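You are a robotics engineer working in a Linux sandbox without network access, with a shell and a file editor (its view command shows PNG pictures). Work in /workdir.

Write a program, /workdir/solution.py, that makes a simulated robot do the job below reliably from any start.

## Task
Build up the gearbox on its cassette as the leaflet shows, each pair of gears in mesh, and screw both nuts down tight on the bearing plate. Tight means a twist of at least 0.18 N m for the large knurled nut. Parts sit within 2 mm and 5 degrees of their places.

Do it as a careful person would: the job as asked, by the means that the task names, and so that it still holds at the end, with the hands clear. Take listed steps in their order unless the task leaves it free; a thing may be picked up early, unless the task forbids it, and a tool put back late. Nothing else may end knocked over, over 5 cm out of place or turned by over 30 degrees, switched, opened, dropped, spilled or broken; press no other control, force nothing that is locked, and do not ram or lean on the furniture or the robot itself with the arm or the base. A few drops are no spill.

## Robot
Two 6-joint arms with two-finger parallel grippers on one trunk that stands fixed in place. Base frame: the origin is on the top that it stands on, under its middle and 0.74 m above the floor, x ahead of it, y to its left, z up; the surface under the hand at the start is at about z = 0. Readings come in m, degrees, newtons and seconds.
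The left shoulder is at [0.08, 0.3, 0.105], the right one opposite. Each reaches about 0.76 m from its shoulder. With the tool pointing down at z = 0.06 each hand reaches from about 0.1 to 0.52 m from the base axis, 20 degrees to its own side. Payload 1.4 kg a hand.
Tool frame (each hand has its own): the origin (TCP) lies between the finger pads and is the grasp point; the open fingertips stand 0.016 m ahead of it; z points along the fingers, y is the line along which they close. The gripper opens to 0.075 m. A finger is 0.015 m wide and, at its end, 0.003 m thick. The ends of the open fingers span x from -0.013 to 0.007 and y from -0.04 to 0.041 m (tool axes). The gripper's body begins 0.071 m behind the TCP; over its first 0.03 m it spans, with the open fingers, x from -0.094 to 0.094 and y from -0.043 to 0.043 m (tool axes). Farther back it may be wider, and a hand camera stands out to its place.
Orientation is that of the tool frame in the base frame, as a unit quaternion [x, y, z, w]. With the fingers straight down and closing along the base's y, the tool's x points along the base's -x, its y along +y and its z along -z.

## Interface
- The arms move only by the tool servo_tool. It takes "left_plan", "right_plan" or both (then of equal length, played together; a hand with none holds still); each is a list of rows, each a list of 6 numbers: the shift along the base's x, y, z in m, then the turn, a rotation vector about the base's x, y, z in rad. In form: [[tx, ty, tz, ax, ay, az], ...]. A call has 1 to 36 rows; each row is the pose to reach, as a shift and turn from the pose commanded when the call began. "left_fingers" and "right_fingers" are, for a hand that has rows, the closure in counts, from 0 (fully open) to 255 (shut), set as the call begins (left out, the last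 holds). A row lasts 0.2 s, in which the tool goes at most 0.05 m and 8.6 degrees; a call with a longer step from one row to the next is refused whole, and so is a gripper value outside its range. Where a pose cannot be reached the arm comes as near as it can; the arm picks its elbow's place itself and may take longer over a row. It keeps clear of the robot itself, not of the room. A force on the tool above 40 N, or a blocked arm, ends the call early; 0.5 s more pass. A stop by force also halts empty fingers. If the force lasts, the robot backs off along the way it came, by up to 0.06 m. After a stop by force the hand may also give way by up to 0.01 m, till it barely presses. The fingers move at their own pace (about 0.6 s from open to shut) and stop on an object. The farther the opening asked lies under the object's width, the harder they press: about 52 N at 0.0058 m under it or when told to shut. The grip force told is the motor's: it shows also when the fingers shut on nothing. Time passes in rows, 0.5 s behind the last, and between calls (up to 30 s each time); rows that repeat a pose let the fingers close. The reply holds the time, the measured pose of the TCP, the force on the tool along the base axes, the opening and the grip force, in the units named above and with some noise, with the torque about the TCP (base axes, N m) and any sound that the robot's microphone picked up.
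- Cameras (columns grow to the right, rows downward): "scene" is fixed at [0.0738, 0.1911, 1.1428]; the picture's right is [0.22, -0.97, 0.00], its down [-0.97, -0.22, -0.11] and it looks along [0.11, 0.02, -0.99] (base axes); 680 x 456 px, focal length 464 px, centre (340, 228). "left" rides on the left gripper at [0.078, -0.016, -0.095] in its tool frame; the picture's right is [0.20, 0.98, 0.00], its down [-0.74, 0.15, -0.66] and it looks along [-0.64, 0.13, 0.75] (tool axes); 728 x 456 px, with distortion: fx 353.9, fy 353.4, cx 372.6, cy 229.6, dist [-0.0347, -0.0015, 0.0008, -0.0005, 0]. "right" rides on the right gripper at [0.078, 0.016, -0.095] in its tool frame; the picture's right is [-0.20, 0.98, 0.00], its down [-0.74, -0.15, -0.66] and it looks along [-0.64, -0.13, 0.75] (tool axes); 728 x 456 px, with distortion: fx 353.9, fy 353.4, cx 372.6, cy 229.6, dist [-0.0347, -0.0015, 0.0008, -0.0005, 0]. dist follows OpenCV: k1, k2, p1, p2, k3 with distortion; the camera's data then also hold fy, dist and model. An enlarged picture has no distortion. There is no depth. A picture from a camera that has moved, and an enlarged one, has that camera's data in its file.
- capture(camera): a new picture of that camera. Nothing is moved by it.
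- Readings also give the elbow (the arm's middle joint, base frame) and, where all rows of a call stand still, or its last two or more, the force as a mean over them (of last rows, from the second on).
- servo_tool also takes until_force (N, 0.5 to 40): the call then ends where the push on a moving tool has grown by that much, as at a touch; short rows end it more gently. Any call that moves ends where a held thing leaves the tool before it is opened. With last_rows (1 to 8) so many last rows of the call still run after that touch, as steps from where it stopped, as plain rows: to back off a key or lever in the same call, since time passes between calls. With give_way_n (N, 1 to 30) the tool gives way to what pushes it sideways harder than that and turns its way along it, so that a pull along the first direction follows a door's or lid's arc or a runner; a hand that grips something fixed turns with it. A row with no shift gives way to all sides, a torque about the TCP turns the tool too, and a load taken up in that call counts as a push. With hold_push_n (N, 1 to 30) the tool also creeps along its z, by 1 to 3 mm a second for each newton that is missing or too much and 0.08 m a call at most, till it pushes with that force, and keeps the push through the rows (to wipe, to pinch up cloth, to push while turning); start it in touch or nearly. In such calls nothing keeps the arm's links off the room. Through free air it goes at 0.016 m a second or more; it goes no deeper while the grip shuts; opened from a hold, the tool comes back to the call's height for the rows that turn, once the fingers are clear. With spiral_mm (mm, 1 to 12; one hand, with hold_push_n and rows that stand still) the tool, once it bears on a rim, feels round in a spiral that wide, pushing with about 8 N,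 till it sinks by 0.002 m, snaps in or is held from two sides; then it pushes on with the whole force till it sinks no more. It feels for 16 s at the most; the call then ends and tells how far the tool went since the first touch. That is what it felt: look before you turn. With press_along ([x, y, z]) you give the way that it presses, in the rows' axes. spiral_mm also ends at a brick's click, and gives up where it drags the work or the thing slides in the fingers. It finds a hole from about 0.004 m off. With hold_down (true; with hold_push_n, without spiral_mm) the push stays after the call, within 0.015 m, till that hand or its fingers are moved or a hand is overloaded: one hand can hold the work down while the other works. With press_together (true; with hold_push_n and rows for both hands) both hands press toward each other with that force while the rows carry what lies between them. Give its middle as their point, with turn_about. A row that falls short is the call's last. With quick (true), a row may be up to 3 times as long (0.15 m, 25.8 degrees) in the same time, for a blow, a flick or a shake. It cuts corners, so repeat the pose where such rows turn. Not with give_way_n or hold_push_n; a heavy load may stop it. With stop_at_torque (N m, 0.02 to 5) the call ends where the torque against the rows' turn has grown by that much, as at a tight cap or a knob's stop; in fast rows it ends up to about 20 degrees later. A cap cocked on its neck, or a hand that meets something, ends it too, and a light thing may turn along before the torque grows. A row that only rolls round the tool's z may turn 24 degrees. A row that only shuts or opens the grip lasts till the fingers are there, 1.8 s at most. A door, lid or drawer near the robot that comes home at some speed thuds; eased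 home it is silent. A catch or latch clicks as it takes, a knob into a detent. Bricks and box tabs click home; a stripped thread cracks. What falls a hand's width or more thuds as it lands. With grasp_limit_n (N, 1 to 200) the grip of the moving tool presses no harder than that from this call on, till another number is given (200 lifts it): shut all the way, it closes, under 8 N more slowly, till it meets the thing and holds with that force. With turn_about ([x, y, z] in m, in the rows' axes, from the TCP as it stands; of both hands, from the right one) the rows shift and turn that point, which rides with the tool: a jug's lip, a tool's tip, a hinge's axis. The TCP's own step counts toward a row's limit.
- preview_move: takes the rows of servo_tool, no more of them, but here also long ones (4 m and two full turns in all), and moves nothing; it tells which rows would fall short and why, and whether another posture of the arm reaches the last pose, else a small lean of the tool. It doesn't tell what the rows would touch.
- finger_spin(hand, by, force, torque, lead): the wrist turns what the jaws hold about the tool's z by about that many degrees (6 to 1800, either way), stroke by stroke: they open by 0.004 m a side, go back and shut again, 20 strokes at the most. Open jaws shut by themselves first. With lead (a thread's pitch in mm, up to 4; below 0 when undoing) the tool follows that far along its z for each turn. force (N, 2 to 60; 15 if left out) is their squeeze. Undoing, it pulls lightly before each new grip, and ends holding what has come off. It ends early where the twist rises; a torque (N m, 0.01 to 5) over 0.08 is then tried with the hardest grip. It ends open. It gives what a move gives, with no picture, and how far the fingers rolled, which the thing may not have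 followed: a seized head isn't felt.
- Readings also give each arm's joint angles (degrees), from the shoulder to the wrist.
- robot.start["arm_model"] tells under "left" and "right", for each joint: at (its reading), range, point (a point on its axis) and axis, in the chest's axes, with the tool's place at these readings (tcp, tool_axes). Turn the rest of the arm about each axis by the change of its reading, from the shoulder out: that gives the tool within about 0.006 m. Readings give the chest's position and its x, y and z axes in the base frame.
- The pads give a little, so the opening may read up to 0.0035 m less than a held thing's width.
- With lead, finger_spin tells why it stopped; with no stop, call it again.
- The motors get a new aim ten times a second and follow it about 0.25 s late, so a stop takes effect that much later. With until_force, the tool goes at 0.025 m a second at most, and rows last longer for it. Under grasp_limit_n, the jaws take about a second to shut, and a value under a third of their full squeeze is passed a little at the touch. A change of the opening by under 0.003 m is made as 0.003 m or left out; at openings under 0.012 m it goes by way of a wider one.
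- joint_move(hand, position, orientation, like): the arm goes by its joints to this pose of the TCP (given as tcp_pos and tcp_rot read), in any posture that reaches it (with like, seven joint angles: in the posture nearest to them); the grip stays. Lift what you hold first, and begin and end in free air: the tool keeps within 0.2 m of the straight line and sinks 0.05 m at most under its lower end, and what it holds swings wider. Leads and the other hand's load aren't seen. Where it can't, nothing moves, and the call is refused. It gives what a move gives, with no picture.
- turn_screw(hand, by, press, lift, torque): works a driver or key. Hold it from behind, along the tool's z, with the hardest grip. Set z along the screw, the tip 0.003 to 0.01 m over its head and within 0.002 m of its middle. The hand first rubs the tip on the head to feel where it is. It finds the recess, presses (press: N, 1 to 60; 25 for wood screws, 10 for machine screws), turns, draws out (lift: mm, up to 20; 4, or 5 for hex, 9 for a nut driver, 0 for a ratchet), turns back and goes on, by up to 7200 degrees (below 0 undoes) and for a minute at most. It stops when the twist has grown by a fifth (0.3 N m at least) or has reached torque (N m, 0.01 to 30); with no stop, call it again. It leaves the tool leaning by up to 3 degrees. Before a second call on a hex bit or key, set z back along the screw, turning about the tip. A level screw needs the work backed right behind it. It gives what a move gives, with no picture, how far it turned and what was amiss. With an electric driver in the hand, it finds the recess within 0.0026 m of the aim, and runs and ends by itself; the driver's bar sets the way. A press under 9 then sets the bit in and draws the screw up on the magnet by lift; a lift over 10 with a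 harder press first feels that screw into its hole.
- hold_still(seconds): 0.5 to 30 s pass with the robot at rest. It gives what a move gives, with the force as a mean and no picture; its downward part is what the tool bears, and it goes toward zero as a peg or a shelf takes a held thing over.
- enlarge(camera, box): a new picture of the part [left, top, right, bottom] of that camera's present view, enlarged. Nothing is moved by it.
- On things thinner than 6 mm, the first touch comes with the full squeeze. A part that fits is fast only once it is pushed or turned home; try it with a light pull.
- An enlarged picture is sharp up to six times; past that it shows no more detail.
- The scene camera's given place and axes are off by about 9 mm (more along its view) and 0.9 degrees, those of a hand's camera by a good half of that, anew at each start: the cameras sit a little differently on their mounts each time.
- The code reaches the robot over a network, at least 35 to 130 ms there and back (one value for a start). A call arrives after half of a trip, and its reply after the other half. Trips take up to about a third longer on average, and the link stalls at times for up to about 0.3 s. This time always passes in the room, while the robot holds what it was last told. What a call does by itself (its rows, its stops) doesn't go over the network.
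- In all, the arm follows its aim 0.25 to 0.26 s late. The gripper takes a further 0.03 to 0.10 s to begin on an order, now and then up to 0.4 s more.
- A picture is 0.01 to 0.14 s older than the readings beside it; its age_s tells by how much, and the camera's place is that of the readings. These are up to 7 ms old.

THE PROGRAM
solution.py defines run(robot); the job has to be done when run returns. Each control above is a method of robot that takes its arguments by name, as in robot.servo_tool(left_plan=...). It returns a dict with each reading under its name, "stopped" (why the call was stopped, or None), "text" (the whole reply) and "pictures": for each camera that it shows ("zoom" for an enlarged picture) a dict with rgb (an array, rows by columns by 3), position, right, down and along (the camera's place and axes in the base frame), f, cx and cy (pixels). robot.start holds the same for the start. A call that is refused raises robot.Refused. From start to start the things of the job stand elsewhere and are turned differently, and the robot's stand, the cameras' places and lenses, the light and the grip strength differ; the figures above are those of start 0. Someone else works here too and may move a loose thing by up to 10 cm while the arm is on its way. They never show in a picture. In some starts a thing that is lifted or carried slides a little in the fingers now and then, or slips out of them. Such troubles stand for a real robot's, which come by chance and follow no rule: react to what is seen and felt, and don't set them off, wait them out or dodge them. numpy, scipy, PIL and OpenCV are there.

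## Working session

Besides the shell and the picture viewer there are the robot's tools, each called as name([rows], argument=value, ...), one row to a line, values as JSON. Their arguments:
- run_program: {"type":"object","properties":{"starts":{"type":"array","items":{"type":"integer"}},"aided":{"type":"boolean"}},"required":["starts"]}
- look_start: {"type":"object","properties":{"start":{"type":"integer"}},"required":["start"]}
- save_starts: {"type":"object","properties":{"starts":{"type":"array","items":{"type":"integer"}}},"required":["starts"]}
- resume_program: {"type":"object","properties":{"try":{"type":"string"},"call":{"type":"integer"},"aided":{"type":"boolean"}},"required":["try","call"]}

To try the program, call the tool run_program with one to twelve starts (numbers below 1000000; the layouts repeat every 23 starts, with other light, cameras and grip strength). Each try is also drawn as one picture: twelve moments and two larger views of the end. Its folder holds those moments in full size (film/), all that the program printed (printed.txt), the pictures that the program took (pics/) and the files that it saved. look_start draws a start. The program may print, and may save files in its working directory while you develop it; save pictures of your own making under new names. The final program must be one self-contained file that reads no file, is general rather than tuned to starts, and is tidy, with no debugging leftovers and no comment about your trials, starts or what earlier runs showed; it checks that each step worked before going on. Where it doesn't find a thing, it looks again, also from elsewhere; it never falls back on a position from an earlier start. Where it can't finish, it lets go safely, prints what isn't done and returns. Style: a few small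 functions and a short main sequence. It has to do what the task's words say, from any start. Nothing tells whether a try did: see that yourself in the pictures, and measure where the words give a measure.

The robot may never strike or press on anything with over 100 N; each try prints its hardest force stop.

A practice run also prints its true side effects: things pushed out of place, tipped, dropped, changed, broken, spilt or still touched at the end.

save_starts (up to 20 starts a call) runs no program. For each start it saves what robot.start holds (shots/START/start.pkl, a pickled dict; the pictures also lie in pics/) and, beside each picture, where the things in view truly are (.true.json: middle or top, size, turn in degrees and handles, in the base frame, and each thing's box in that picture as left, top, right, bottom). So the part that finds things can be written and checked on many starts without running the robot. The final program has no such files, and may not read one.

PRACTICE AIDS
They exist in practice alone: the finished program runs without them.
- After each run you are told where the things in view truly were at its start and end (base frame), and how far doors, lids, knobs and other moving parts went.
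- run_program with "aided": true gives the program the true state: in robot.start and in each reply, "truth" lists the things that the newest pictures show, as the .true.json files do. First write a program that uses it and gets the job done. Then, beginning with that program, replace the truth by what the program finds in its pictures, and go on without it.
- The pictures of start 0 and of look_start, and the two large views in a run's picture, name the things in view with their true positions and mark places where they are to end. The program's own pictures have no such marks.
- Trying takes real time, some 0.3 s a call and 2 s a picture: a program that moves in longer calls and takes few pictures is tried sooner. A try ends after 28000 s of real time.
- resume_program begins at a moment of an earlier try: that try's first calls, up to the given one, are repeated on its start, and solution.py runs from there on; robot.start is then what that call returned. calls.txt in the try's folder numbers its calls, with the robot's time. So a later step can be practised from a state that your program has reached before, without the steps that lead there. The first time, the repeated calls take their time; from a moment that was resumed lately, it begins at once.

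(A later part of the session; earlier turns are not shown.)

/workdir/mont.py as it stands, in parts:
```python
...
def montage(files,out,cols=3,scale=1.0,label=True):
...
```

```bash
cd /workdir/dev; cat base0.py; cat vis0.py
```

```text
import numpy as np, pickle, time
import cv2
from scipy.spatial.transform import Rotation
def rot(v): return Rotation.from_rotvec(v).as_matrix()
def rotvec(R): return Rotation.from_matrix(R).as_rotvec()
def rx(a): c,s=np.cos(a),np.sin(a); return np.array([[1,0,0],[0,c,-s],[0,s,c]])
def ry(a): c,s=np.cos(a),np.sin(a); return np.array([[c,0,s],[0,1,0],[-s,0,c]])
def rz(a): c,s=np.cos(a),np.sin(a); return np.array([[c,-s,0],[s,c,0],[0,0,1]])
def pose(R=np.eye(3),p=(0,0,0)):
    T=np.eye(4); T[:3,:3]=R; T[:3,3]=p; return T
inv=np.linalg.inv
SIDE={'left':1,'right':-1}
L1,L2,CRANK,L3=.264,.2522,np.radians(13.75),.074
TOOL=np.array([.044,0,.1663])
LO=np.radians([-140,-88,2,-88,-88,-118]); HI=np.radians([140,118,175,88,88,118])
def fk(side,q):
    t=q[1]+q[2]+q[3]; e=q[1]+q[2]-CRANK
    r=.02+L1*np.sin(q[1])+L2*np.sin(e)+L3*np.sin(t)
    z=.105+L1*np.cos(q[1])+L2*np.cos(e)+L3*np.cos(t)
    R=rz(q[0])@ry(t)@rx(q[4])@rz(q[5])
    return pose(R,np.array([.06+r*np.cos(q[0]),.3*side+r*np.sin(q[0]),z])+R@TOOL)
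def ik(side,T):
    R=T[:3,:3]; w=T[:3,3]-R@TOOL-[.06,.3*side,.105]
    yaw=np.arctan2(w[1],w[0]); M=rz(-yaw)@R
    a=-np.arcsin(M[1,2]); t=np.arctan2(M[0,2],M[2,2])%(2*np.pi); roll=np.arctan2(M[1,0],M[1,1])
    r=np.hypot(w[0],w[1])-.02-L3*np.sin(t); z=w[2]-L3*np.cos(t)
    c=(r*r+z*z-L1*L1-L2*L2)/(2*L1*L2)
    if abs(c)>1: return None
    b=np.arccos(c); s=np.arctan2(r,z)-np.arctan2(L2*np.sin(b),L1+L2*c)
    return np.array([yaw,s,b+CRANK,t-s-b-CRANK,a,roll])
def margin(q):
    return -1 if q is None else min((q-LO).min(),(HI-q).min(),q[2]-CRANK-.25)
def joints(side,deg):
    d=np.radians(deg); return np.array([-side*d[0],d[1],d[3],d[4],side*(np.pi/2-d[5]),-side*d[6]])
def down(p,yaw=0,lean=0,heading=0):
    return pose(rz(heading)@ry(-lean)@rz(yaw-heading)@ry(np.pi),p)
LOG=[]
class Arm:
    def __init__(s,robot,name):
        s.robot,s.name,s.side=robot,name,SIDE[name]; s.take(robot.start); s.aim=s.T.copy()
    def take(s,r):
        s.r=r; n=s.name
        s.T=pose(Rotation.from_quat(r[n+'_tcp_rot']).as_matrix(),r[n+'_tcp_pos'])
        s.q=joints(s.side,r[n+'_joint angles']); s.F=np.array(r[n+'_ft_force']); s.width=r[n+'_grip_width']
    def play(s,poses,fingers=None,**k):
        for i in range(0,len(poses),36):
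            ch=poses[i:i+36]
            rows=[[float(x) for x in (*(P[:3,3]-s.aim[:3,3]),*rotvec(P[:3,:3]@s.aim[:3,:3].T))] for P in ch]
            if fingers is not None: k[s.name+'_fingers']=int(fingers)
            r=s.robot.servo_tool(**{s.name+'_plan':rows},**k); s.take(r)
            s.aim=ch[-1].copy()
            if r['stopped']:
                print('stopped',r['stopped']); s.aim=s.T.copy(); break
        return r
    def line(s,T,step=.025,turn=.12,A=None):
        A=s.aim if A is None else A
        d=T[:3,3]-A[:3,3]; w=rotvec(T[:3,:3]@A[:3,:3].T)
        n=int(np.ceil(max(np.linalg.norm(d)/step,np.linalg.norm(w)/turn,1)))
        return [pose(rot(w*i/n)@A[:3,:3],A[:3,3]+d*i/n) for i in range(1,n+1)]
    def arc(s,T):
        a,b=ik(s.side,s.aim),ik(s.side,T)
        for n in range(1,100):
            P=[fk(s.side,a+(b-a)*i/n) for i in range(n+1)]
            if all(np.linalg.norm(A[:3,3]-B[:3,3])<.035 and np.linalg.norm(rotvec(A[:3,:3]@B[:3,:3].T))<.13 for A,B in zip(P,P[1:])): return P[1:]
    def look(s,box=(0,0,728,456),tag=''):
        r=s.robot.enlarge(camera=s.name,box=[int(x) for x in box]); p=r['pictures']['zoom']
        LOG.append(dict(pic=p,q=s.q,T=s.T,aim=s.aim,hand=s.name,truth=r.get('truth'),tag=tag,width=s.width)); return p
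def dump(): pickle.dump(LOG,open('log.pkl','wb'))
def cam_mount(st,h):
    p=st['pictures'][h]; T=pose(Rotation.from_quat(st[h+'_tcp_rot']).as_matrix(),st[h+'_tcp_pos'])
    return inv(T)@pose(np.c_[p['right'],p['down'],p['along']],p['position'])
def wiggle(a,T):
    return [pose(T[:3,:3],T[:3,3]+.005*(1-k/16)*np.array([np.cos(k*1.571),np.sin(k*1.571),np.sin(k*1.571)*.6])) for k in range(16)]+[T]
def view_pose(a,M,X,R,uv,d):
    ray=np.array([(uv[0]-370)/329,(uv[1]-229)/329,1]); ray*=d/np.linalg.norm(ray)
    return pose(R,np.array(X)-R@(M[:3,:3]@ray+M[:3,3]))
def box_around(a,M,X,size):
    c=inv(a.T@M)@np.r_[X,1]; u=372.6+354*c[0]/c[2]; v=229.6+354*c[1]/c[2]; h=min(228,max(38,354*size/c[2]/2)); w=h*1.6
    u=np.clip(u,w,728-w); v=np.clip(v,h,456-h); return [u-w,v-h,u+w,v+h]
def gaze(side,M,eye,target,twist,uv=(370,170)):
    ray=M[:3,:3]@np.array([(uv[0]-370)/329,(uv[1]-229)/329,1]); d=np.array(target,float)-eye
    R0=Rotation.align_vectors([d/np.linalg.norm(d)],[ray/np.linalg.norm(ray)])[0].as_matrix(); best=(-1,None)
    for sp in np.radians(np.arange(0,360,4)):
        R=rot(d/np.linalg.norm(d)*sp)@R0; T=pose(R,eye-R@M[:3,3]); q=ik(side,T); m=margin(q)
        if m>best[0] and q[5]*twist>=0: best=m,T
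    return best
STATIONS=[((.34,.36,.39),(.33,.44,0),1),((.33,.22,.39),(.37,.20,0),1),((.34,.16,.39),(.36,.08,0),-1),((.22,.06,.38),(.21,.02,0),-1)]
def park(side): return fk(side,np.radians([0,-35,108,78,0,0]))
def rise(a):
    h=a.q[0]; p=a.T[:3,3]; R=a.T[:3,:3]; ax=rz(h)@[0,-1,0]
    a.play(a.line(pose(rot(ax*.1)@R,p+[0,0,.025]),.01)+a.line(pose(rot(ax*.35)@R,p+[0,0,.09]),A=pose(rot(ax*.1)@R,p+[0,0,.025])))
    a.play(a.arc(park(a.side)),255)
TILES=[(0,0,364,228),(364,0,728,228),(0,228,364,456),(364,228,728,456)]
from base0 import *
class Shape:
    """mm. rods (x,y,r,z0,z1), boxes (x0,x1,y0,y1,z0,z1), rings (x,y,r,z), lines (p,q)"""
    def __init__(s,rods=(),boxes=(),rings=(),lines=(),step=1.5):
        s.rods=np.array(rods,float).reshape(-1,5)/1e3; s.boxes=np.array(boxes,float).reshape(-1,6)/1e3
        P,D,I=[],[],[]
        for i,(x,y,r,z) in enumerate(rings):
            a=np.linspace(0,2*np.pi,max(16,int(2*np.pi*round(r)/step)),endpoint=False)
            P.append(np.c_[x+r*np.cos(a),y+r*np.sin(a),z+0*a]); D.append(np.c_[-np.sin(a),np.cos(a),0*a]); I+=[('ring',i)]*len(a)
        for i,(p,q) in enumerate(lines):
            p,q=np.array(p,float),np.array(q,float); L=np.linalg.norm(q-p); t=np.linspace(.04,.96,max(2,int(round(L,-1)/step/1.5)))[:,None]
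            P.append(p+t*(q-p)); D.append(0*t+(q-p)/L); I+=[('line',i)]*len(t)
        s.P,s.D,s.I=np.vstack(P)/1e3,np.vstack(D),I
    def edges(s,eye):
        P,D=[s.P],[s.D]
        for x,y,r,z0,z1 in s.rods:
            d=eye[:2]-[x,y]; a=np.arctan2(d[1],d[0]); b=np.arccos(min(1,r/np.hypot(*d)))
            z=np.linspace(z0+.001,z1-.001,max(2,int(round(z1-z0,2)/.002)))
            for k in(a-b,a+b): P.append(np.c_[x+r*np.cos(k)+0*z,y+r*np.sin(k)+0*z,z]); D.append(np.tile([0,0,1.],(len(z),1)))
        return np.vstack(P),np.vstack(D)
    def hides(s,P,eye,m=-.0003):
        d=eye-P; d[np.abs(d)<1e-9]=1e-9; hid=np.zeros(len(P),bool)
        for x,y,r,z0,z1 in s.rods:
            o=P[:,:2]-[x,y]; A=(d[:,:2]**2).sum(1); B=(o*d[:,:2]).sum(1); w=B*B-A*((o*o).sum(1)-(r+m)**2); q=np.sqrt(np.maximum(w,0))
            t=np.sort([(z0-m-P[:,2])/d[:,2],(z1+m-P[:,2])/d[:,2]],0)
            hid|=np.maximum(np.maximum((-B-q)/A,t[0]),0)<np.minimum(np.minimum((-B+q)/A,t[1]),1)
        for b in s.boxes:
            t=np.sort([(b[::2]-m-P)/d,(b[1::2]+m-P)/d],0)
            hid|=np.maximum(t[0].max(1),0)<np.minimum(t[1].min(1),1)
        return hid
def rect(x0,x1,y0,y1,z):
    c=[(x0,y0,z),(x1,y0,z),(x1,y1,z),(x0,y1,z)]; return list(zip(c,c[1:]+c[:1]))
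def apply(T,P): return P@T[:3,:3].T+T[:3,3]
class Pic:
    def __init__(s,p):
        s.rgb=p['rgb']; s.f,s.c=p['f'],np.array([p['cx'],p['cy']]); s.h,s.w=s.rgb.shape[:2]
        s.C=pose(np.c_[p['right'],p['down'],p['along']],p['position'])
        s.g=cv2.GaussianBlur(np.sqrt(s.rgb.astype(np.float32)+10),(0,0),1.0)
    def px(s,P): return s.f*P[...,:2]/P[...,2:]+s.c
    def at(s,im,u): return cv2.remap(im,u[...,0].astype(np.float32),u[...,1].astype(np.float32),cv2.INTER_LINEAR,borderMode=cv2.BORDER_REPLICATE)
    def samples(s,shape,T):
        eye=inv(T)[:3,3]; P,D=shape.edges(eye); ok=~shape.hides(P,eye)
        X=apply(T,P); u=s.px(X); t=s.px(X+1e-4*D@T[:3,:3].T)-u; t/=np.linalg.norm(t,axis=1)[:,None]+1e-12
        ok&=(X[:,2]>.02)&(u[:,0]>3)&(u[:,0]<s.w-4)&(u[:,1]>3)&(u[:,1]<s.h-4)
        return ok,X,u,np.c_[-t[:,1],t[:,0]]
    def search(s,u,n,reach):
        k=np.arange(-int(reach)-2,int(reach)+3); U=u[:,None]+k[None,:,None]*n[:,None]; t=np.c_[n[:,1],-n[:,0]][:,None]*1.5
        v=(s.at(s.g,U)+s.at(s.g,U+t)+s.at(s.g,U-t))/3; g=np.linalg.norm(v[:,2:]-v[:,:-2],axis=2)
        a,b,c=g[:,:-2],g[:,1:-1],g[:,2:]
        off=k[2:-2]+np.clip((a-c)/(2*(a-2*b+c)-1e-9),-.5,.5)
        return off,np.where((b>=a)&(b>c),b,0)
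def match(pic,u,n,sig):
    off,g=pic.search(u,n,2.5*sig+1); g=g*g/(g*g+.5**2)
    w=g*np.exp(-off**2/(2*sig*sig)); i=w.argmax(1); r=np.arange(len(u)); return off[r,i],w[r,i]
def jac(pic,X,n,o):
    G=np.c_[n,-(n*X[:,:2]).sum(1)/X[:,2]]*(pic.f/X[:,2])[:,None]
    return np.c_[G,np.cross(X-o,G)]
def fit(pic,shape,T,sigs=(12,8,6,4,3,2,1.5,1,1),prior=(.02,.1)):
    T=T.copy()
    for sig in sigs:
        for it in range(3):
            ok,X,u,n=pic.samples(shape,T); X,u,n=X[ok],u[ok],n[ok]
            r,w=match(pic,u,n,sig); J=jac(pic,X,n,T[:3,3]); H=J.T@(J*w[:,None])
            d=np.linalg.solve(H+np.diag([1/prior[0]**2]*3+[1/prior[1]**2]*3)*sig*sig*10,J.T@(w*r))
            T=pose(rot(d[3:])@T[:3,:3],T[:3,3]+d[:3])
    return T,H,w.mean()
def slide(pic,shape,T,reach=90):
    ok,X,u,n=pic.samples(shape,T); u,n=u[ok][::2],n[ok][::2]
    g=cv2.resize(cv2.GaussianBlur(pic.g,(0,0),2),None,fx=.25,fy=.25,interpolation=cv2.INTER_AREA)
    gx,gy=cv2.Sobel(g,-1,1,0)/8,cv2.Sobel(g,-1,0,1)/8
    k=np.arange(-reach,reach+1,4.); S=np.stack(np.meshgrid(k,k),-1).reshape(-1,2)
    U=(u[None]+S[:,None]+.5)/4-.5
    e=np.linalg.norm(pic.at(gx,U)*n[:,0,None]+pic.at(gy,U)*n[:,1,None],axis=2); e2=np.linalg.norm(pic.at(gx,U)*n[:,1,None]-pic.at(gy,U)*n[:,0,None],axis=2)
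    sc=((e-e2)/(e+e2+.3)).mean(1); b=S[sc.argmax()]
    return pose(rot([-b[1]/pic.f,b[0]/pic.f,0]))@T
def draw(pic,shape,T,im=None,col=(0,255,0),k=1):
    if im is None: im=cv2.resize(pic.rgb[...,::-1].copy(),None,fx=k,fy=k,interpolation=cv2.INTER_CUBIC)
    ok,X,u,n=pic.samples(shape,T)
    for p in (u[ok]+.5)*k-.5: cv2.circle(im,(int(round(p[0])),int(round(p[1]))),0 if k==1 and 0 else 1,col,-1)
    return im
```

```bash
cd /workdir/dev; cat bundle.py; cat m2.py; cat m4.py; cat t5.py; cat ../mont.py
```

```text
from vis0 import *
def bundle(make,G,pics,Ts,fixed,sigs=(2,1.5,1,1,1),verbose=True):
    G=dict(G); Ts=list(Ts); keys=[k for k in G if k not in fixed]
    for sig in sigs:
        S=make(G); Sd=[make({**G,k:G[k]+.002}) for k in keys]
        A=np.eye(len(keys))*20; b=np.zeros(len(keys)); sc=[]
        for i,pic in enumerate(pics):
            Ts[i],H,s=fit(pic,S,Ts[i],(sig,)); sc.append(s); T=Ts[i]
            ok,X,u,n=pic.samples(S,T); r,w=match(pic,u[ok],n[ok],sig); J=jac(pic,X[ok],n[ok],T[:3,3]); eye=inv(T)[:3,3]
            K=[]
            for s2 in Sd:
                P=s2.edges(eye)[0]
                K.append(((pic.px(apply(T,P))-u)*n).sum(1)[ok]/.002 if len(P)==len(u) else 0*r)
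            K=np.array(K).T; Hi=inv(J.T@(J*w[:,None])+np.eye(6)*1e-3); B=K.T@(J*w[:,None])
            A+=K.T@(K*w[:,None])-B@Hi@B.T; b+=K.T@(w*r)-B@Hi@(J.T@(w*r))
        d=np.linalg.solve(A,b)
        for k,x in zip(keys,d): G[k]+=x
        if verbose: print(sig,round(np.mean(sc),3),np.abs(d).max().round(2))
    print({k:round(float(v),2) for k,v in G.items()})
    return G,Ts
from vis0 import *
import sys; sys.path.append('..'); from mont import montage
np.set_printoptions(precision=2,suppress=True,linewidth=150)
G=dict(bx0=-92,bx1=100,by=50,bz=8,x0=-80,x1=88,y=26,z=22,zl=17,p0=-66,p1=74,pr=9,sh=108,sr=4,top=128,tr=3,seat=17.,hole=7,fz=16,g0=93,g1=106,s=23,wr=7,wx0=-80,wx1=88,wy=39,tc=126)
def cassette(g):
    globals().update(g)
    return Shape(rods=[(p,0,pr,z,sh) for p in(p0,p1)]+[(p,0,sr,sh,tc) for p in(p0,p1)],boxes=[(bx0,bx1,-by,by,0,bz),(x0,x1,-y,y,bz,z)],
      rings=[(p,0,pr,sh) for p in(p0,p1)]+[(p,0,pr,z) for p in(p0,p1)]+[(p,0,tr,top) for p in(p0,p1)]+[(p1,0,pr,g0),(p1,0,pr,g1)]+[(a,0,seat,z) for a in(-s,s)]+[(a,b,wr,bz+1) for a in(wx0,wx1) for b in(-wy,wy)],
      lines=rect(bx0,bx1,-by,by,bz)+rect(bx0,bx1,-by,by,0)+rect(x0,x1,-y,y,z)+rect(x0,x1,-y,y,bz))
if __name__=='__main__':
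    L=pickle.load(open('../runs/009_start7/log.pkl','rb')); S=cassette(G); ims=[]; Ts=[]
    for l in L:
        pic=Pic(l['pic']); best=None
        for yaw in(-95,-90,-85):
            T=inv(pic.C)@pose(rz(np.radians(yaw)),[.305,.115,0]); T=slide(pic,S,T); T,H,sc=fit(pic,S,T)
            if best is None or sc>best[2]: best=T,H,sc
        T,H,sc=best; W=pic.C@T; print(l['hand'],round(sc,2),W[:3,3]*1e3,np.degrees(rotvec(W[:3,:3]@rz(np.pi/2))),np.degrees(l['q']).round()); ims.append(draw(pic,S,T)); Ts.append(T)
    pickle.dump(Ts,open('Ts.pkl','wb')); montage([ims[i] for i in(1,12,15,28)],'../view/a.png',2)
from vis0 import *
from scipy.optimize import least_squares
np.set_printoptions(precision=2,suppress=True,linewidth=170)
L=pickle.load(open('../runs/009_start7/log.pkl','rb')); G,I,Ts=pickle.load(open('Ts2.pkl','rb'))
D=[(L[i],T) for i,T in zip(I,Ts) if L[i]['hand']=='left']
Ms=[inv(l['T'])@Pic(l['pic']).C for l,T in D]; M=pose(Rotation.from_matrix([m[:3,:3] for m in Ms]).mean().as_matrix(),np.mean([m[:3,3] for m in Ms],0))
print(M*1e3,np.std([m[:3,3] for m in Ms],0)*1e3)
Q=[ik(1,Pic(l['pic']).C@inv(M)) for l,T in D]
print(np.degrees(np.std([q-l['q'] for q,(l,T) in zip(Q,D)],0)))
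def jacz(q,pt):
    z=(fk(1,q)@pt)[2]; return np.array([((fk(1,q+1e-5*e)@pt)[2]-z)/1e-5 for e in np.eye(6)])
def torque(q):
    e=q[1]+q[2]-CRANK
    t=jacz(q,[-.04,0,-.11,1])*1.3
    a=-L1*np.sin(q[1]); b=-L2*np.sin(e)
    t[1]+=a*(1.5*.5+1.0+.4)+b*(.5+.4); t[2]+=b*(.5+.4)
    return -9.8*t
Tq=[torque(q) for q in Q]; print(np.mean(Tq,0),np.std(Tq,0))
def res(x,use):
    x=x*use; out=[]
    K=pose(rz(-np.pi/2+x[2]),[.31+x[0],.1+x[1],0])
    for q,tq,(l,T) in zip(Q,Tq,D):
        C=pose(rot(x[24:27]),x[21:24])@fk(1,q+x[3:9]+x[9:15]*tq+x[27:33]*(q-np.mean(Q,0)))@M@pose(rot(x[18:21]),x[15:18])
        E=inv(K)@C@T; out.append(np.r_[E[:3,3]*1e3+1e3*(E[:3,:3]-np.eye(3))@[0,0,.06],np.degrees(rotvec(E[:3,:3]))*3])
    return np.array(out)
sig=np.r_[1,1,1,[.04]*6,[.01]*6,[.005]*3,[.01]*3,[.003]*3,[.01]*3,[.02]*6]
for name,idx in [('off',range(9)),('off+cam',[*range(9),*range(15,21)]),('off+sag+cam',range(21)),('+base',range(27)),('+gain',[*range(21),*range(27,33)]),('all',range(33))]:
    use=np.zeros(33); use[list(idx)]=1
    r=least_squares(lambda x:np.r_[res(x,use).ravel()/.5,x/sig],np.zeros(33),x_scale=sig)
    x=r.x; e=res(x,use); print(name,np.sqrt((e**2).mean(0))/[1,1,1,3,3,3]); print('  K',x[:2]*1e3,np.degrees(x[2]),'off',np.degrees(x[3:9]),'sag',np.degrees(x[9:15]),'cam',x[15:18]*1e3,np.degrees(x[18:21]),'\n  base',x[21:24]*1e3,np.degrees(x[24:27]),'gain',x[27:]*100)
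    if name=='off+sag+cam': e1=e
print(e1/[1,1,1,3,3,3])
def run(robot):
    rng=np.random.default_rng(2); a=Arm(robot,'left'); M=cam_mount(robot.start,'left'); rise(a); a.play([a.aim]*4,0)
    off=np.radians([0,-.05,.31,1.73,-2.24,1.32]); M2=M@pose(np.eye(3),[.0049,-.003,.0072])
    items=[('bearing',[.213,.077,.005],.06,4),('inshaft',[.269,.276,.055],.11,5),('outshaft',[.419,.247,.06],.12,4),('white',[.193,.166,.01],.09,4),('yellowin',[.406,.164,.01],.06,4),('bluein',[.254,.491,.01],.075,3),('plate',[.214,-.015,.006],.15,4),('nut',[.436,.091,.008],.055,4),('seat',[.308,.113,.02],.09,4),('stud',[.308,.179,.11],.06,3)]
    for name,X,size,cnt in items:
        n=0
        for tr in range(100000):
            if n==cnt: break
            R=rot(np.r_[rng.normal(0,.35,2),0])@down([0,0,0],rng.uniform(-2.2,2.2),0)[:3,:3]
            T=view_pose(a,M,X,R,(370+rng.uniform(-60,60),rng.uniform(110,140)),rng.uniform(.18,.27)); q=ik(1,T)
            if margin(q)<.07 or T[2,3]<.165 or T[0,3]>.42 or (T@[-.09,0,-.05,1])[0]>.5 or (T@[-.09,0,-.05,1])[2]<.165 or np.hypot(*(T@M)[:2,3])<.16 or (T@M)[2,3]<.17 or T[0,3]<.15: continue
            T=fk(1,q-off); P=a.arc(T)
            if min(p[2,3] for p in P)<.16 or min(np.hypot(*(p@M)[:2,3]) for p in P)<.14: continue
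            a.play(P+[T]*2); n+=1; keep=a.T; a.T=fk(1,a.q+off); b=box_around(a,M2,X,size); a.T=keep
            a.look(b,name)
    a.play(a.arc(fk(1,np.radians([10,-25,108,82,-33,110]))))
    for f in (0,120,167,210,255):
        a.play([a.aim]*5,f); a.look([220,130,520,318],'fingers')
    dump()
import cv2,numpy as np,sys
def montage(files,out,cols=3,scale=1.0,label=True):
    ims=[]
    for f in files:
        im=cv2.imread(f) if isinstance(f,str) else f.copy()
        if scale!=1: im=cv2.resize(im,None,fx=scale,fy=scale,interpolation=cv2.INTER_AREA if scale<1 else cv2.INTER_CUBIC)
        if label and isinstance(f,str): cv2.putText(im,f.split('/')[-1][:-4],(5,15),0,0.5,(0,255,0),1)
        ims.append(im)
    h=max(i.shape[0] for i in ims); w=max(i.shape[1] for i in ims)
    rows=(len(ims)+cols-1)//cols
    m=np.zeros((rows*h,cols*w,3),np.uint8)
    for i,im in enumerate(ims): m[i//cols*h:i//cols*h+im.shape[0],i%cols*w:i%cols*w+im.shape[1]]=im
    cv2.imwrite(out,m)
if __name__=='__main__':
    montage(sys.argv[4:],sys.argv[1],int(sys.argv[2]),float(sys.argv[3]))
```

```bash
cd /workdir/dev; python3 -c "
import pickle,sys,cv2
sys.path.append('..'); from mont import montage
L=pickle.load(open('../runs/012_start7/log.pkl','rb'))
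print([(i,l['tag']) for i,l in enumerate(L)])
montage([l['pic']['rgb'][...,::-1] for l in L[:20]],'../view/a.png',4,.6)
montage([l['pic']['rgb'][...,::-1] for l in L[20:]],'../view/b.png',4,.6)
"; ls ../start0/pics ../runs/012_start7
```

```text
[(0, 'bearing'), (1, 'inshaft'), (2, 'inshaft'), (3, 'inshaft'), (4, 'inshaft'), (5, 'inshaft'), (6, 'outshaft'), (7, 'outshaft'), (8, 'outshaft'), (9, 'outshaft'), (10, 'white'), (11, 'white'), (12, 'white'), (13, 'white'), (14, 'yellowin'), (15, 'yellowin'), (16, 'yellowin'), (17, 'yellowin'), (18, 'bluein'), (19, 'bluein'), (20, 'bluein'), (21, 'plate'), (22, 'plate'), (23, 'plate'), (24, 'nut'), (25, 'nut'), (26, 'seat'), (27, 'seat'), (28, 'seat'), (29, 'seat'), (30, 'stud'), (31, 'stud'), (32, 'stud'), (33, 'fingers'), (34, 'fingers'), (35, 'fingers'), (36, 'fingers'), (37, 'fingers')]
../runs/012_start7:
calls.txt
film
film.png
log.pkl
pics
printed.txt
solution.py

../start0/pics:
000_left.json
000_left.png
000_right.json
000_right.png
000_scene.json
000_scene.png
```

View /workdir/view/a.png

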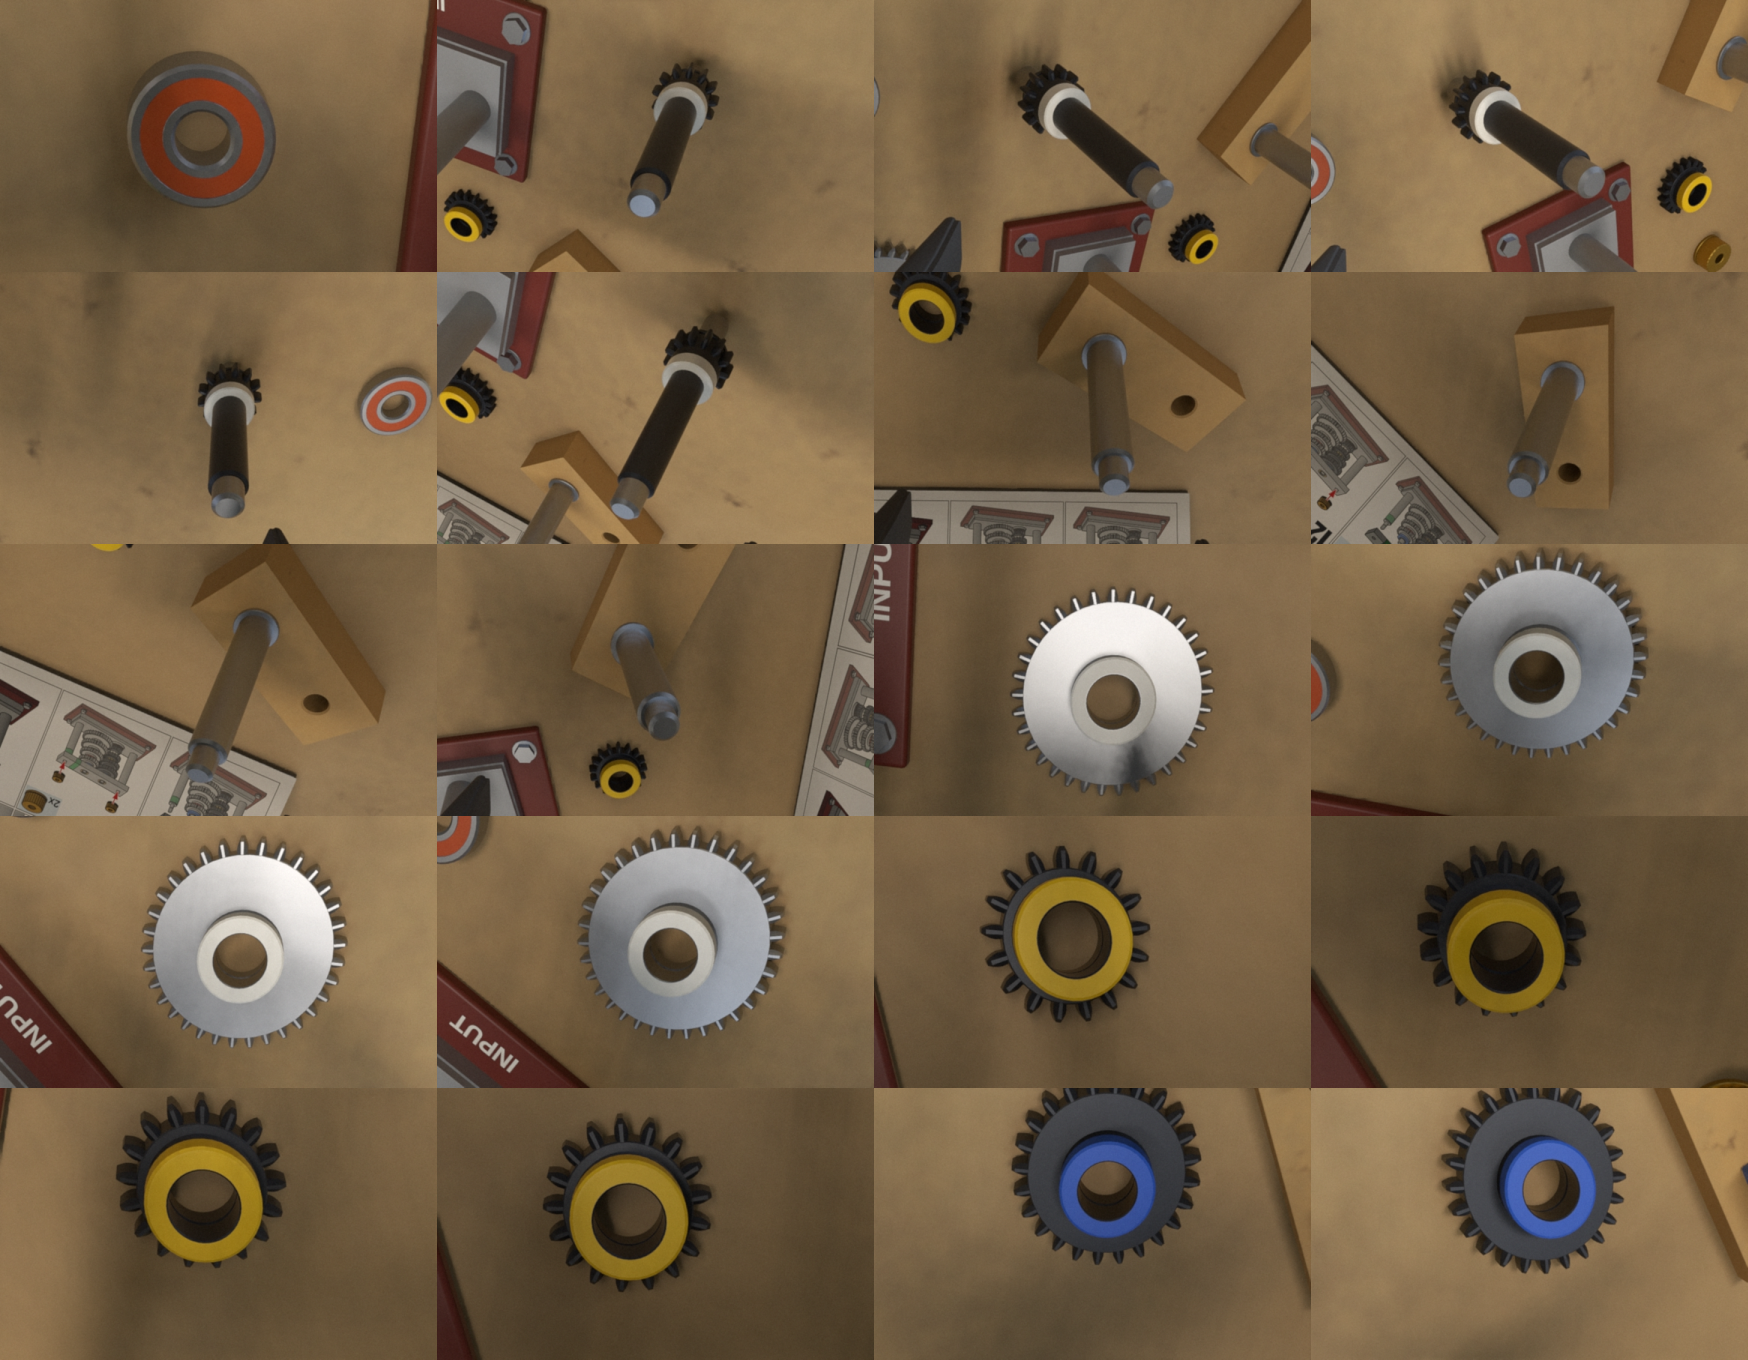

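View /workdir/view/b.png

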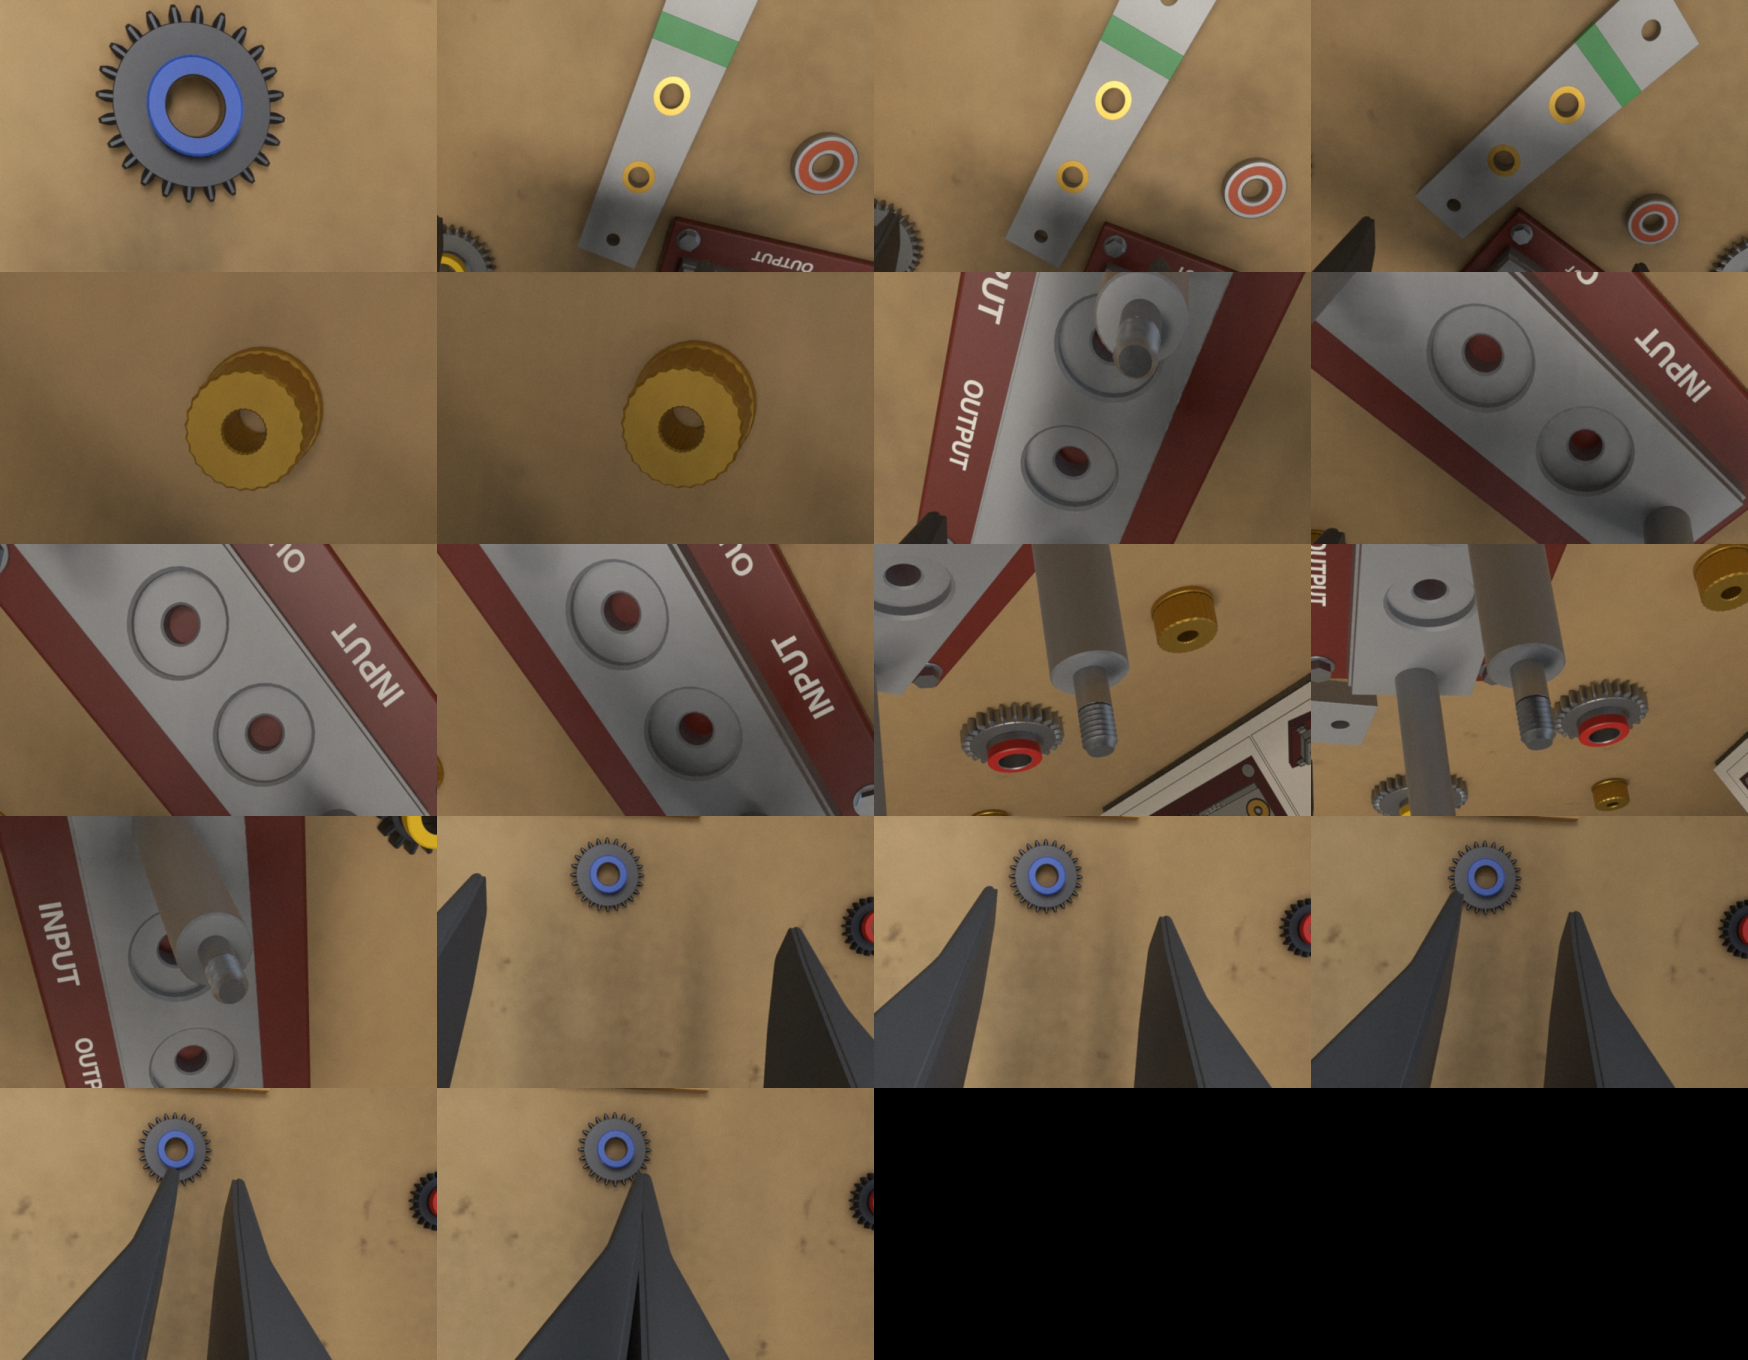

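```bash
cd /workdir/dev; cat m3.py; python3 m4.py 2>&1 | head -40; python3 -c "
import pickle
G,I,Ts=pickle.load(open('Ts2.pkl','rb')); print(G)
import json,glob
f=sorted(glob.glob('../shots/7/**/*scene*.true.json',recursive=True)); print(f); 
for t in json.load(open(f[0]))if isinstance(json.load(open(f[0])),list) else json.load(open(f[0])).get('things',json.load(open(f[0]))): print(t)
"
```

```text
from bundle import *
from m2 import cassette,G
import sys; sys.path.append('..'); from mont import montage
L=pickle.load(open('../runs/009_start7/log.pkl','rb')); Ts=pickle.load(open('Ts.pkl','rb'))
I=[i for i in range(36) if i not in(26,32,35)]
pics=[Pic(L[i]['pic']) for i in I]
G,Ts=bundle(cassette,G,pics,[Ts[i] for i in I],('s','z'),sigs=(3,3,2,2,2,1.5,1.5,1.5,1,1,1,1,1,1))
pickle.dump((G,I,Ts),open('Ts2.pkl','wb'))
S=cassette(G); montage([draw(pics[i],S,Ts[i],k=2) for i in(15,27)],'../view/a.png',1)
[[ 202.94 -738.23 -643.3    77.5 ]
 [ 979.19  152.31  134.11  -16.19]
 [  -1.02 -657.13  753.78  -92.81]
 [   0.      0.      0.   1000.  ]] [0.52 0.57 0.2 ]
[0.11 0.08 0.12 0.08 0.06 0.11]
[ 0.    5.13  5.58  0.33 -0.1   0.01] [0.   2.04 0.17 0.22 0.15 0.01]
off [2.73 2.57 1.4  0.4  0.31 0.17]
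  K [-4.7  10.82] -1.1196219674953953 off [ 0.   -0.35  2.26  0.01 -2.07  2.54] sag [0. 0. 0. 0. 0. 0.] cam [0. 0. 0.] [0. 0. 0.] 
  base [0. 0. 0.] [0. 0. 0.] gain [0. 0. 0. 0. 0. 0.]
off+cam [0.8  0.7  0.76 0.23 0.24 0.17]
  K [-2.24 12.39] 0.12967396220334038 off [-0.   -0.05  0.31  1.73 -2.24  1.32] sag [ 0.  0. -0. -0.  0. -0.] cam [ 4.94 -2.95  7.2 ] [-0.16 -0.21 -0.26] 
  base [0. 0. 0.] [0. 0. 0.] gain [0. 0. 0. 0. 0. 0.]
off+sag+cam [0.76 0.61 0.53 0.15 0.21 0.16]
  K [-3.28 13.44] 0.3938996667055006 off [-0.   -1.07 -1.54  1.36 -2.34  1.06] sag [ 0.    0.12  0.46  0.15 -0.37  0.42] cam [ 4.85 -1.98  6.16] [-0.17 -0.18 -0.25] 
  base [0. 0. 0.] [0. 0. 0.] gain [0. 0. 0. 0. 0. 0.]
+base [0.61 0.43 0.51 0.11 0.12 0.15]
  K [-6.9  12.27] 0.31040560188159205 off [-0.2  -0.08 -2.15  2.17 -2.01  0.91] sag [0.   0.1  0.43 0.07 0.36 0.39] cam [ 5.2  -2.39  6.94] [-0.17 -0.2  -0.3 ] 
  base [ 0.   -0.   -3.54] [-0.09 -1.02 -0.  ] gain [0. 0. 0. 0. 0. 0.]
+gain [0.71 0.53 0.42 0.14 0.19 0.14]
  K [-2.89 13.56] 0.4400726863733028 off [-0.   -0.67 -3.2   0.71 -2.29  1.02] sag [0.   0.04 0.85 0.39 0.39 0.19] cam [ 4.79 -0.44  4.45] [-0.15 -0.17 -0.25] 
  base [0. 0. 0.] [-0. -0.  0.] gain [-0.37  0.59 -0.65  1.84  1.28 -0.11]
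all [0.61 0.44 0.46 0.1  0.11 0.11]
  K [-5.55 12.43] 0.4570654166029971 off [-0.08  0.5  -2.79  1.34 -2.01  0.89] sag [ 0.   -0.01  0.66  0.35  0.49  0.17] cam [ 5.14 -1.74  6.16] [-0.17 -0.2  -0.3 ] 
  base [ 0.   -0.   -1.44] [-0.08 -0.97 -0.  ] gain [-0.51  1.39 -0.21  1.51  0.27 -0.08]
[[ 1.28 -0.86 -0.44 -0.21 -0.04 -0.29]
 [ 0.64 -0.78 -0.69  0.04 -0.01  0.01]
 [ 0.15 -0.17 -0.47  0.13 -0.03 -0.11]
 [ 1.09  0.33  0.22 -0.12 -0.52 -0.13]
 [-0.48  0.58 -0.01  0.13 -0.12  0.21]
 [-0.48  1.13  0.07 -0.08 -0.13 -0.12]
 [-1.48  0.85  0.76 -0.19 -0.38  0.31]
 [-1.68  0.05  0.8  -0.01  0.12  0.06]
 [-0.08 -0.47  0.36 -0.13 -0.16  0.02]
 [ 0.56  0.24  0.25 -0.14 -0.22 -0.14]
 [-0.19 -0.3  -1.08 -0.31  0.45  0.23]
 [ 0.51 -1.21  0.45 -0.08  0.08 -0.06]
 [-0.79 -1.07 -0.53 -0.31  0.14  0.12]
 [ 0.2  -0.26  0.56 -0.09 -0.15 -0.12]
 [-0.66  0.6   1.1  -0.06  0.06  0.19]
 [ 0.23 -0.14 -0.6   0.06  0.16  0.04]
{'bx0': np.float64(-91.73722347598692), 'bx1': np.float64(99.86695719272906), 'by': np.float64(49.58620780040806), 'bz': np.float64(6.6732005708762046), 'x0': np.float64(-79.12267920844454), 'x1': np.float64(87.27274196809499), 'y': np.float64(26.1588690883344), 'z': 22, 'zl': np.float64(17.0), 'p0': np.float64(-66.0560144309013), 'p1': np.float64(74.34985616910002), 'pr': np.float64(8.895751248487528), 'sh': np.float64(105.26847185794945), 'sr': np.float64(3.8620268561908953), 'top': np.float64(125.68332397668931), 'tr': np.float64(2.918301241217203), 'seat': np.float64(17.195869959720124), 'hole': np.float64(7.0), 'fz': np.float64(16.0), 'g0': np.float64(89.7723910944465), 'g1': np.float64(105.19007833151211), 's': 23, 'wr': np.float64(7.21901389932971), 'wx0': np.float64(-80.16224660442853), 'wx1': np.float64(88.3015907760513), 'wy': np.float64(39.08386306301252), 'tc':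 np.float64(125.99999999997908)}
['../shots/7/pics/000_scene.true.json']
{'name': 'ball bearing', 'centre': [0.213, 0.077, 0.005], 'size': [0.032, 0.032, 0.01], 'yaw': -178.0, 'tilt': 0, 'foot_top_z': [0.0, 0.01], 'box': [315, 250, 332, 268]}
{'name': 'ball bearing', 'centre': [0.187, 0.273, 0.005], 'size': [0.032, 0.032, 0.01], 'yaw': -10.0, 'tilt': 0, 'foot_top_z': [0.0, 0.01], 'box': [217, 295, 235, 313]}
{'name': 'input shaft', 'centre': [0.269, 0.276, 0.054], 'size': [0.029, 0.03, 0.109], 'yaw': -60.0, 'tilt': 0, 'foot_top_z': [0.0, 0.109], 'box': [199, 251, 219, 269]}
{'name': 'output shaft', 'centre': [0.419, 0.247, 0.059], 'size': [0.022, 0.022, 0.109], 'yaw': -123.0, 'tilt': 0, 'foot_top_z': [0.005, 0.114], 'box': [197, 168, 211, 187]}
{'name': 'white banded output gear', 'centre': [0.193, 0.166, 0.01], 'size': [0.07, 0.07, 0.019], 'yaw': 27.0, 'tilt': 0, 'foot_top_z': [0.0, 0.019], 'box': [262, 265, 300, 302]}
{'name': 'yellow banded output gear', 'centre': [0.335, -0.134, 0.01], 'size': [0.062, 0.062, 0.019], 'yaw': -174.0, 'tilt': 0, 'foot_top_z': [0.0, 0.019], 'box': [392, 152, 424, 183]}
{'name': 'yellow banded input gear', 'centre': [0.406, 0.164, 0.01], 'size': [0.037, 0.038, 0.019], 'yaw': 168.0, 'tilt': 0, 'foot_top_z': [0.0, 0.019], 'box': [241, 168, 261, 188]}
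{'name': 'red banded output gear', 'centre': [0.421, -0.025, 0.01], 'size': [0.054, 0.054, 0.019], 'yaw': -127.0, 'tilt': 0, 'foot_top_z': [0.0, 0.019], 'box': [328, 129, 355, 156]}
{'name': 'red banded input gear', 'centre': [0.456, 0.461, 0.01], 'size': [0.046, 0.046, 0.019], 'yaw': 146.0, 'tilt': 0, 'foot_top_z': [0.0, 0.019], 'box': [81, 186, 106, 210]}
{'name': 'blue banded output gear', 'centre': [0.321, -0.266, 0.01], 'size': [0.048, 0.047, 0.019], 'yaw': 167.0, 'tilt': 0, 'foot_top_z': [0.0, 0.019], 'box': [462, 143, 487, 167]}
{'name': 'blue banded input gear', 'centre': [0.254, 0.491, 0.01], 'size': [0.052, 0.052, 0.019], 'yaw': 2.0, 'tilt': 0, 'foot_top_z': [0.0, 0.019], 'box': [88, 291, 117, 319]}
{'name': 'bearing plate', 'centre': [0.214, -0.015, 0.006], 'size': [0.168, 0.04, 0.012], 'yaw': 171.0, 'tilt': 0, 'foot_top_z': [0.0, 0.012], 'box': [352, 199, 388, 290]}
{'name': 'large knurled nut', 'centre': [0.436, 0.091, 0.008], 'size': [0.026, 0.026, 0.015], 'yaw': -129.0, 'tilt': 0, 'foot_top_z': [0.0, 0.015], 'box': [276, 145, 289, 160]}
{'name': 'large knurled nut', 'centre': [0.469, -0.136, 0.008], 'size': [0.026, 0.026, 0.015], 'yaw': 156.0, 'tilt': 0, 'foot_top_z': [0.0, 0.015], 'box': [380, 98, 394, 112]}
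{'name': 'shaft block', 'centre': [0.434, 0.27, 0.012], 'size': [0.104, 0.044, 0.024], 'yaw': -123.0, 'tilt': 0, 'foot_top_z': [0.0, 0.024], 'box': [165, 163, 223, 198]}
{'name': 'gearbox leaflet', 'centre': [0.631, 0.108, 0.133], 'size': [0.42, 0.193, 0.265], 'yaw': -90.0, 'tilt': 0, 'foot_top_z': [0.0, 0.265], 'box': [88, 0, 361, 129]}
```

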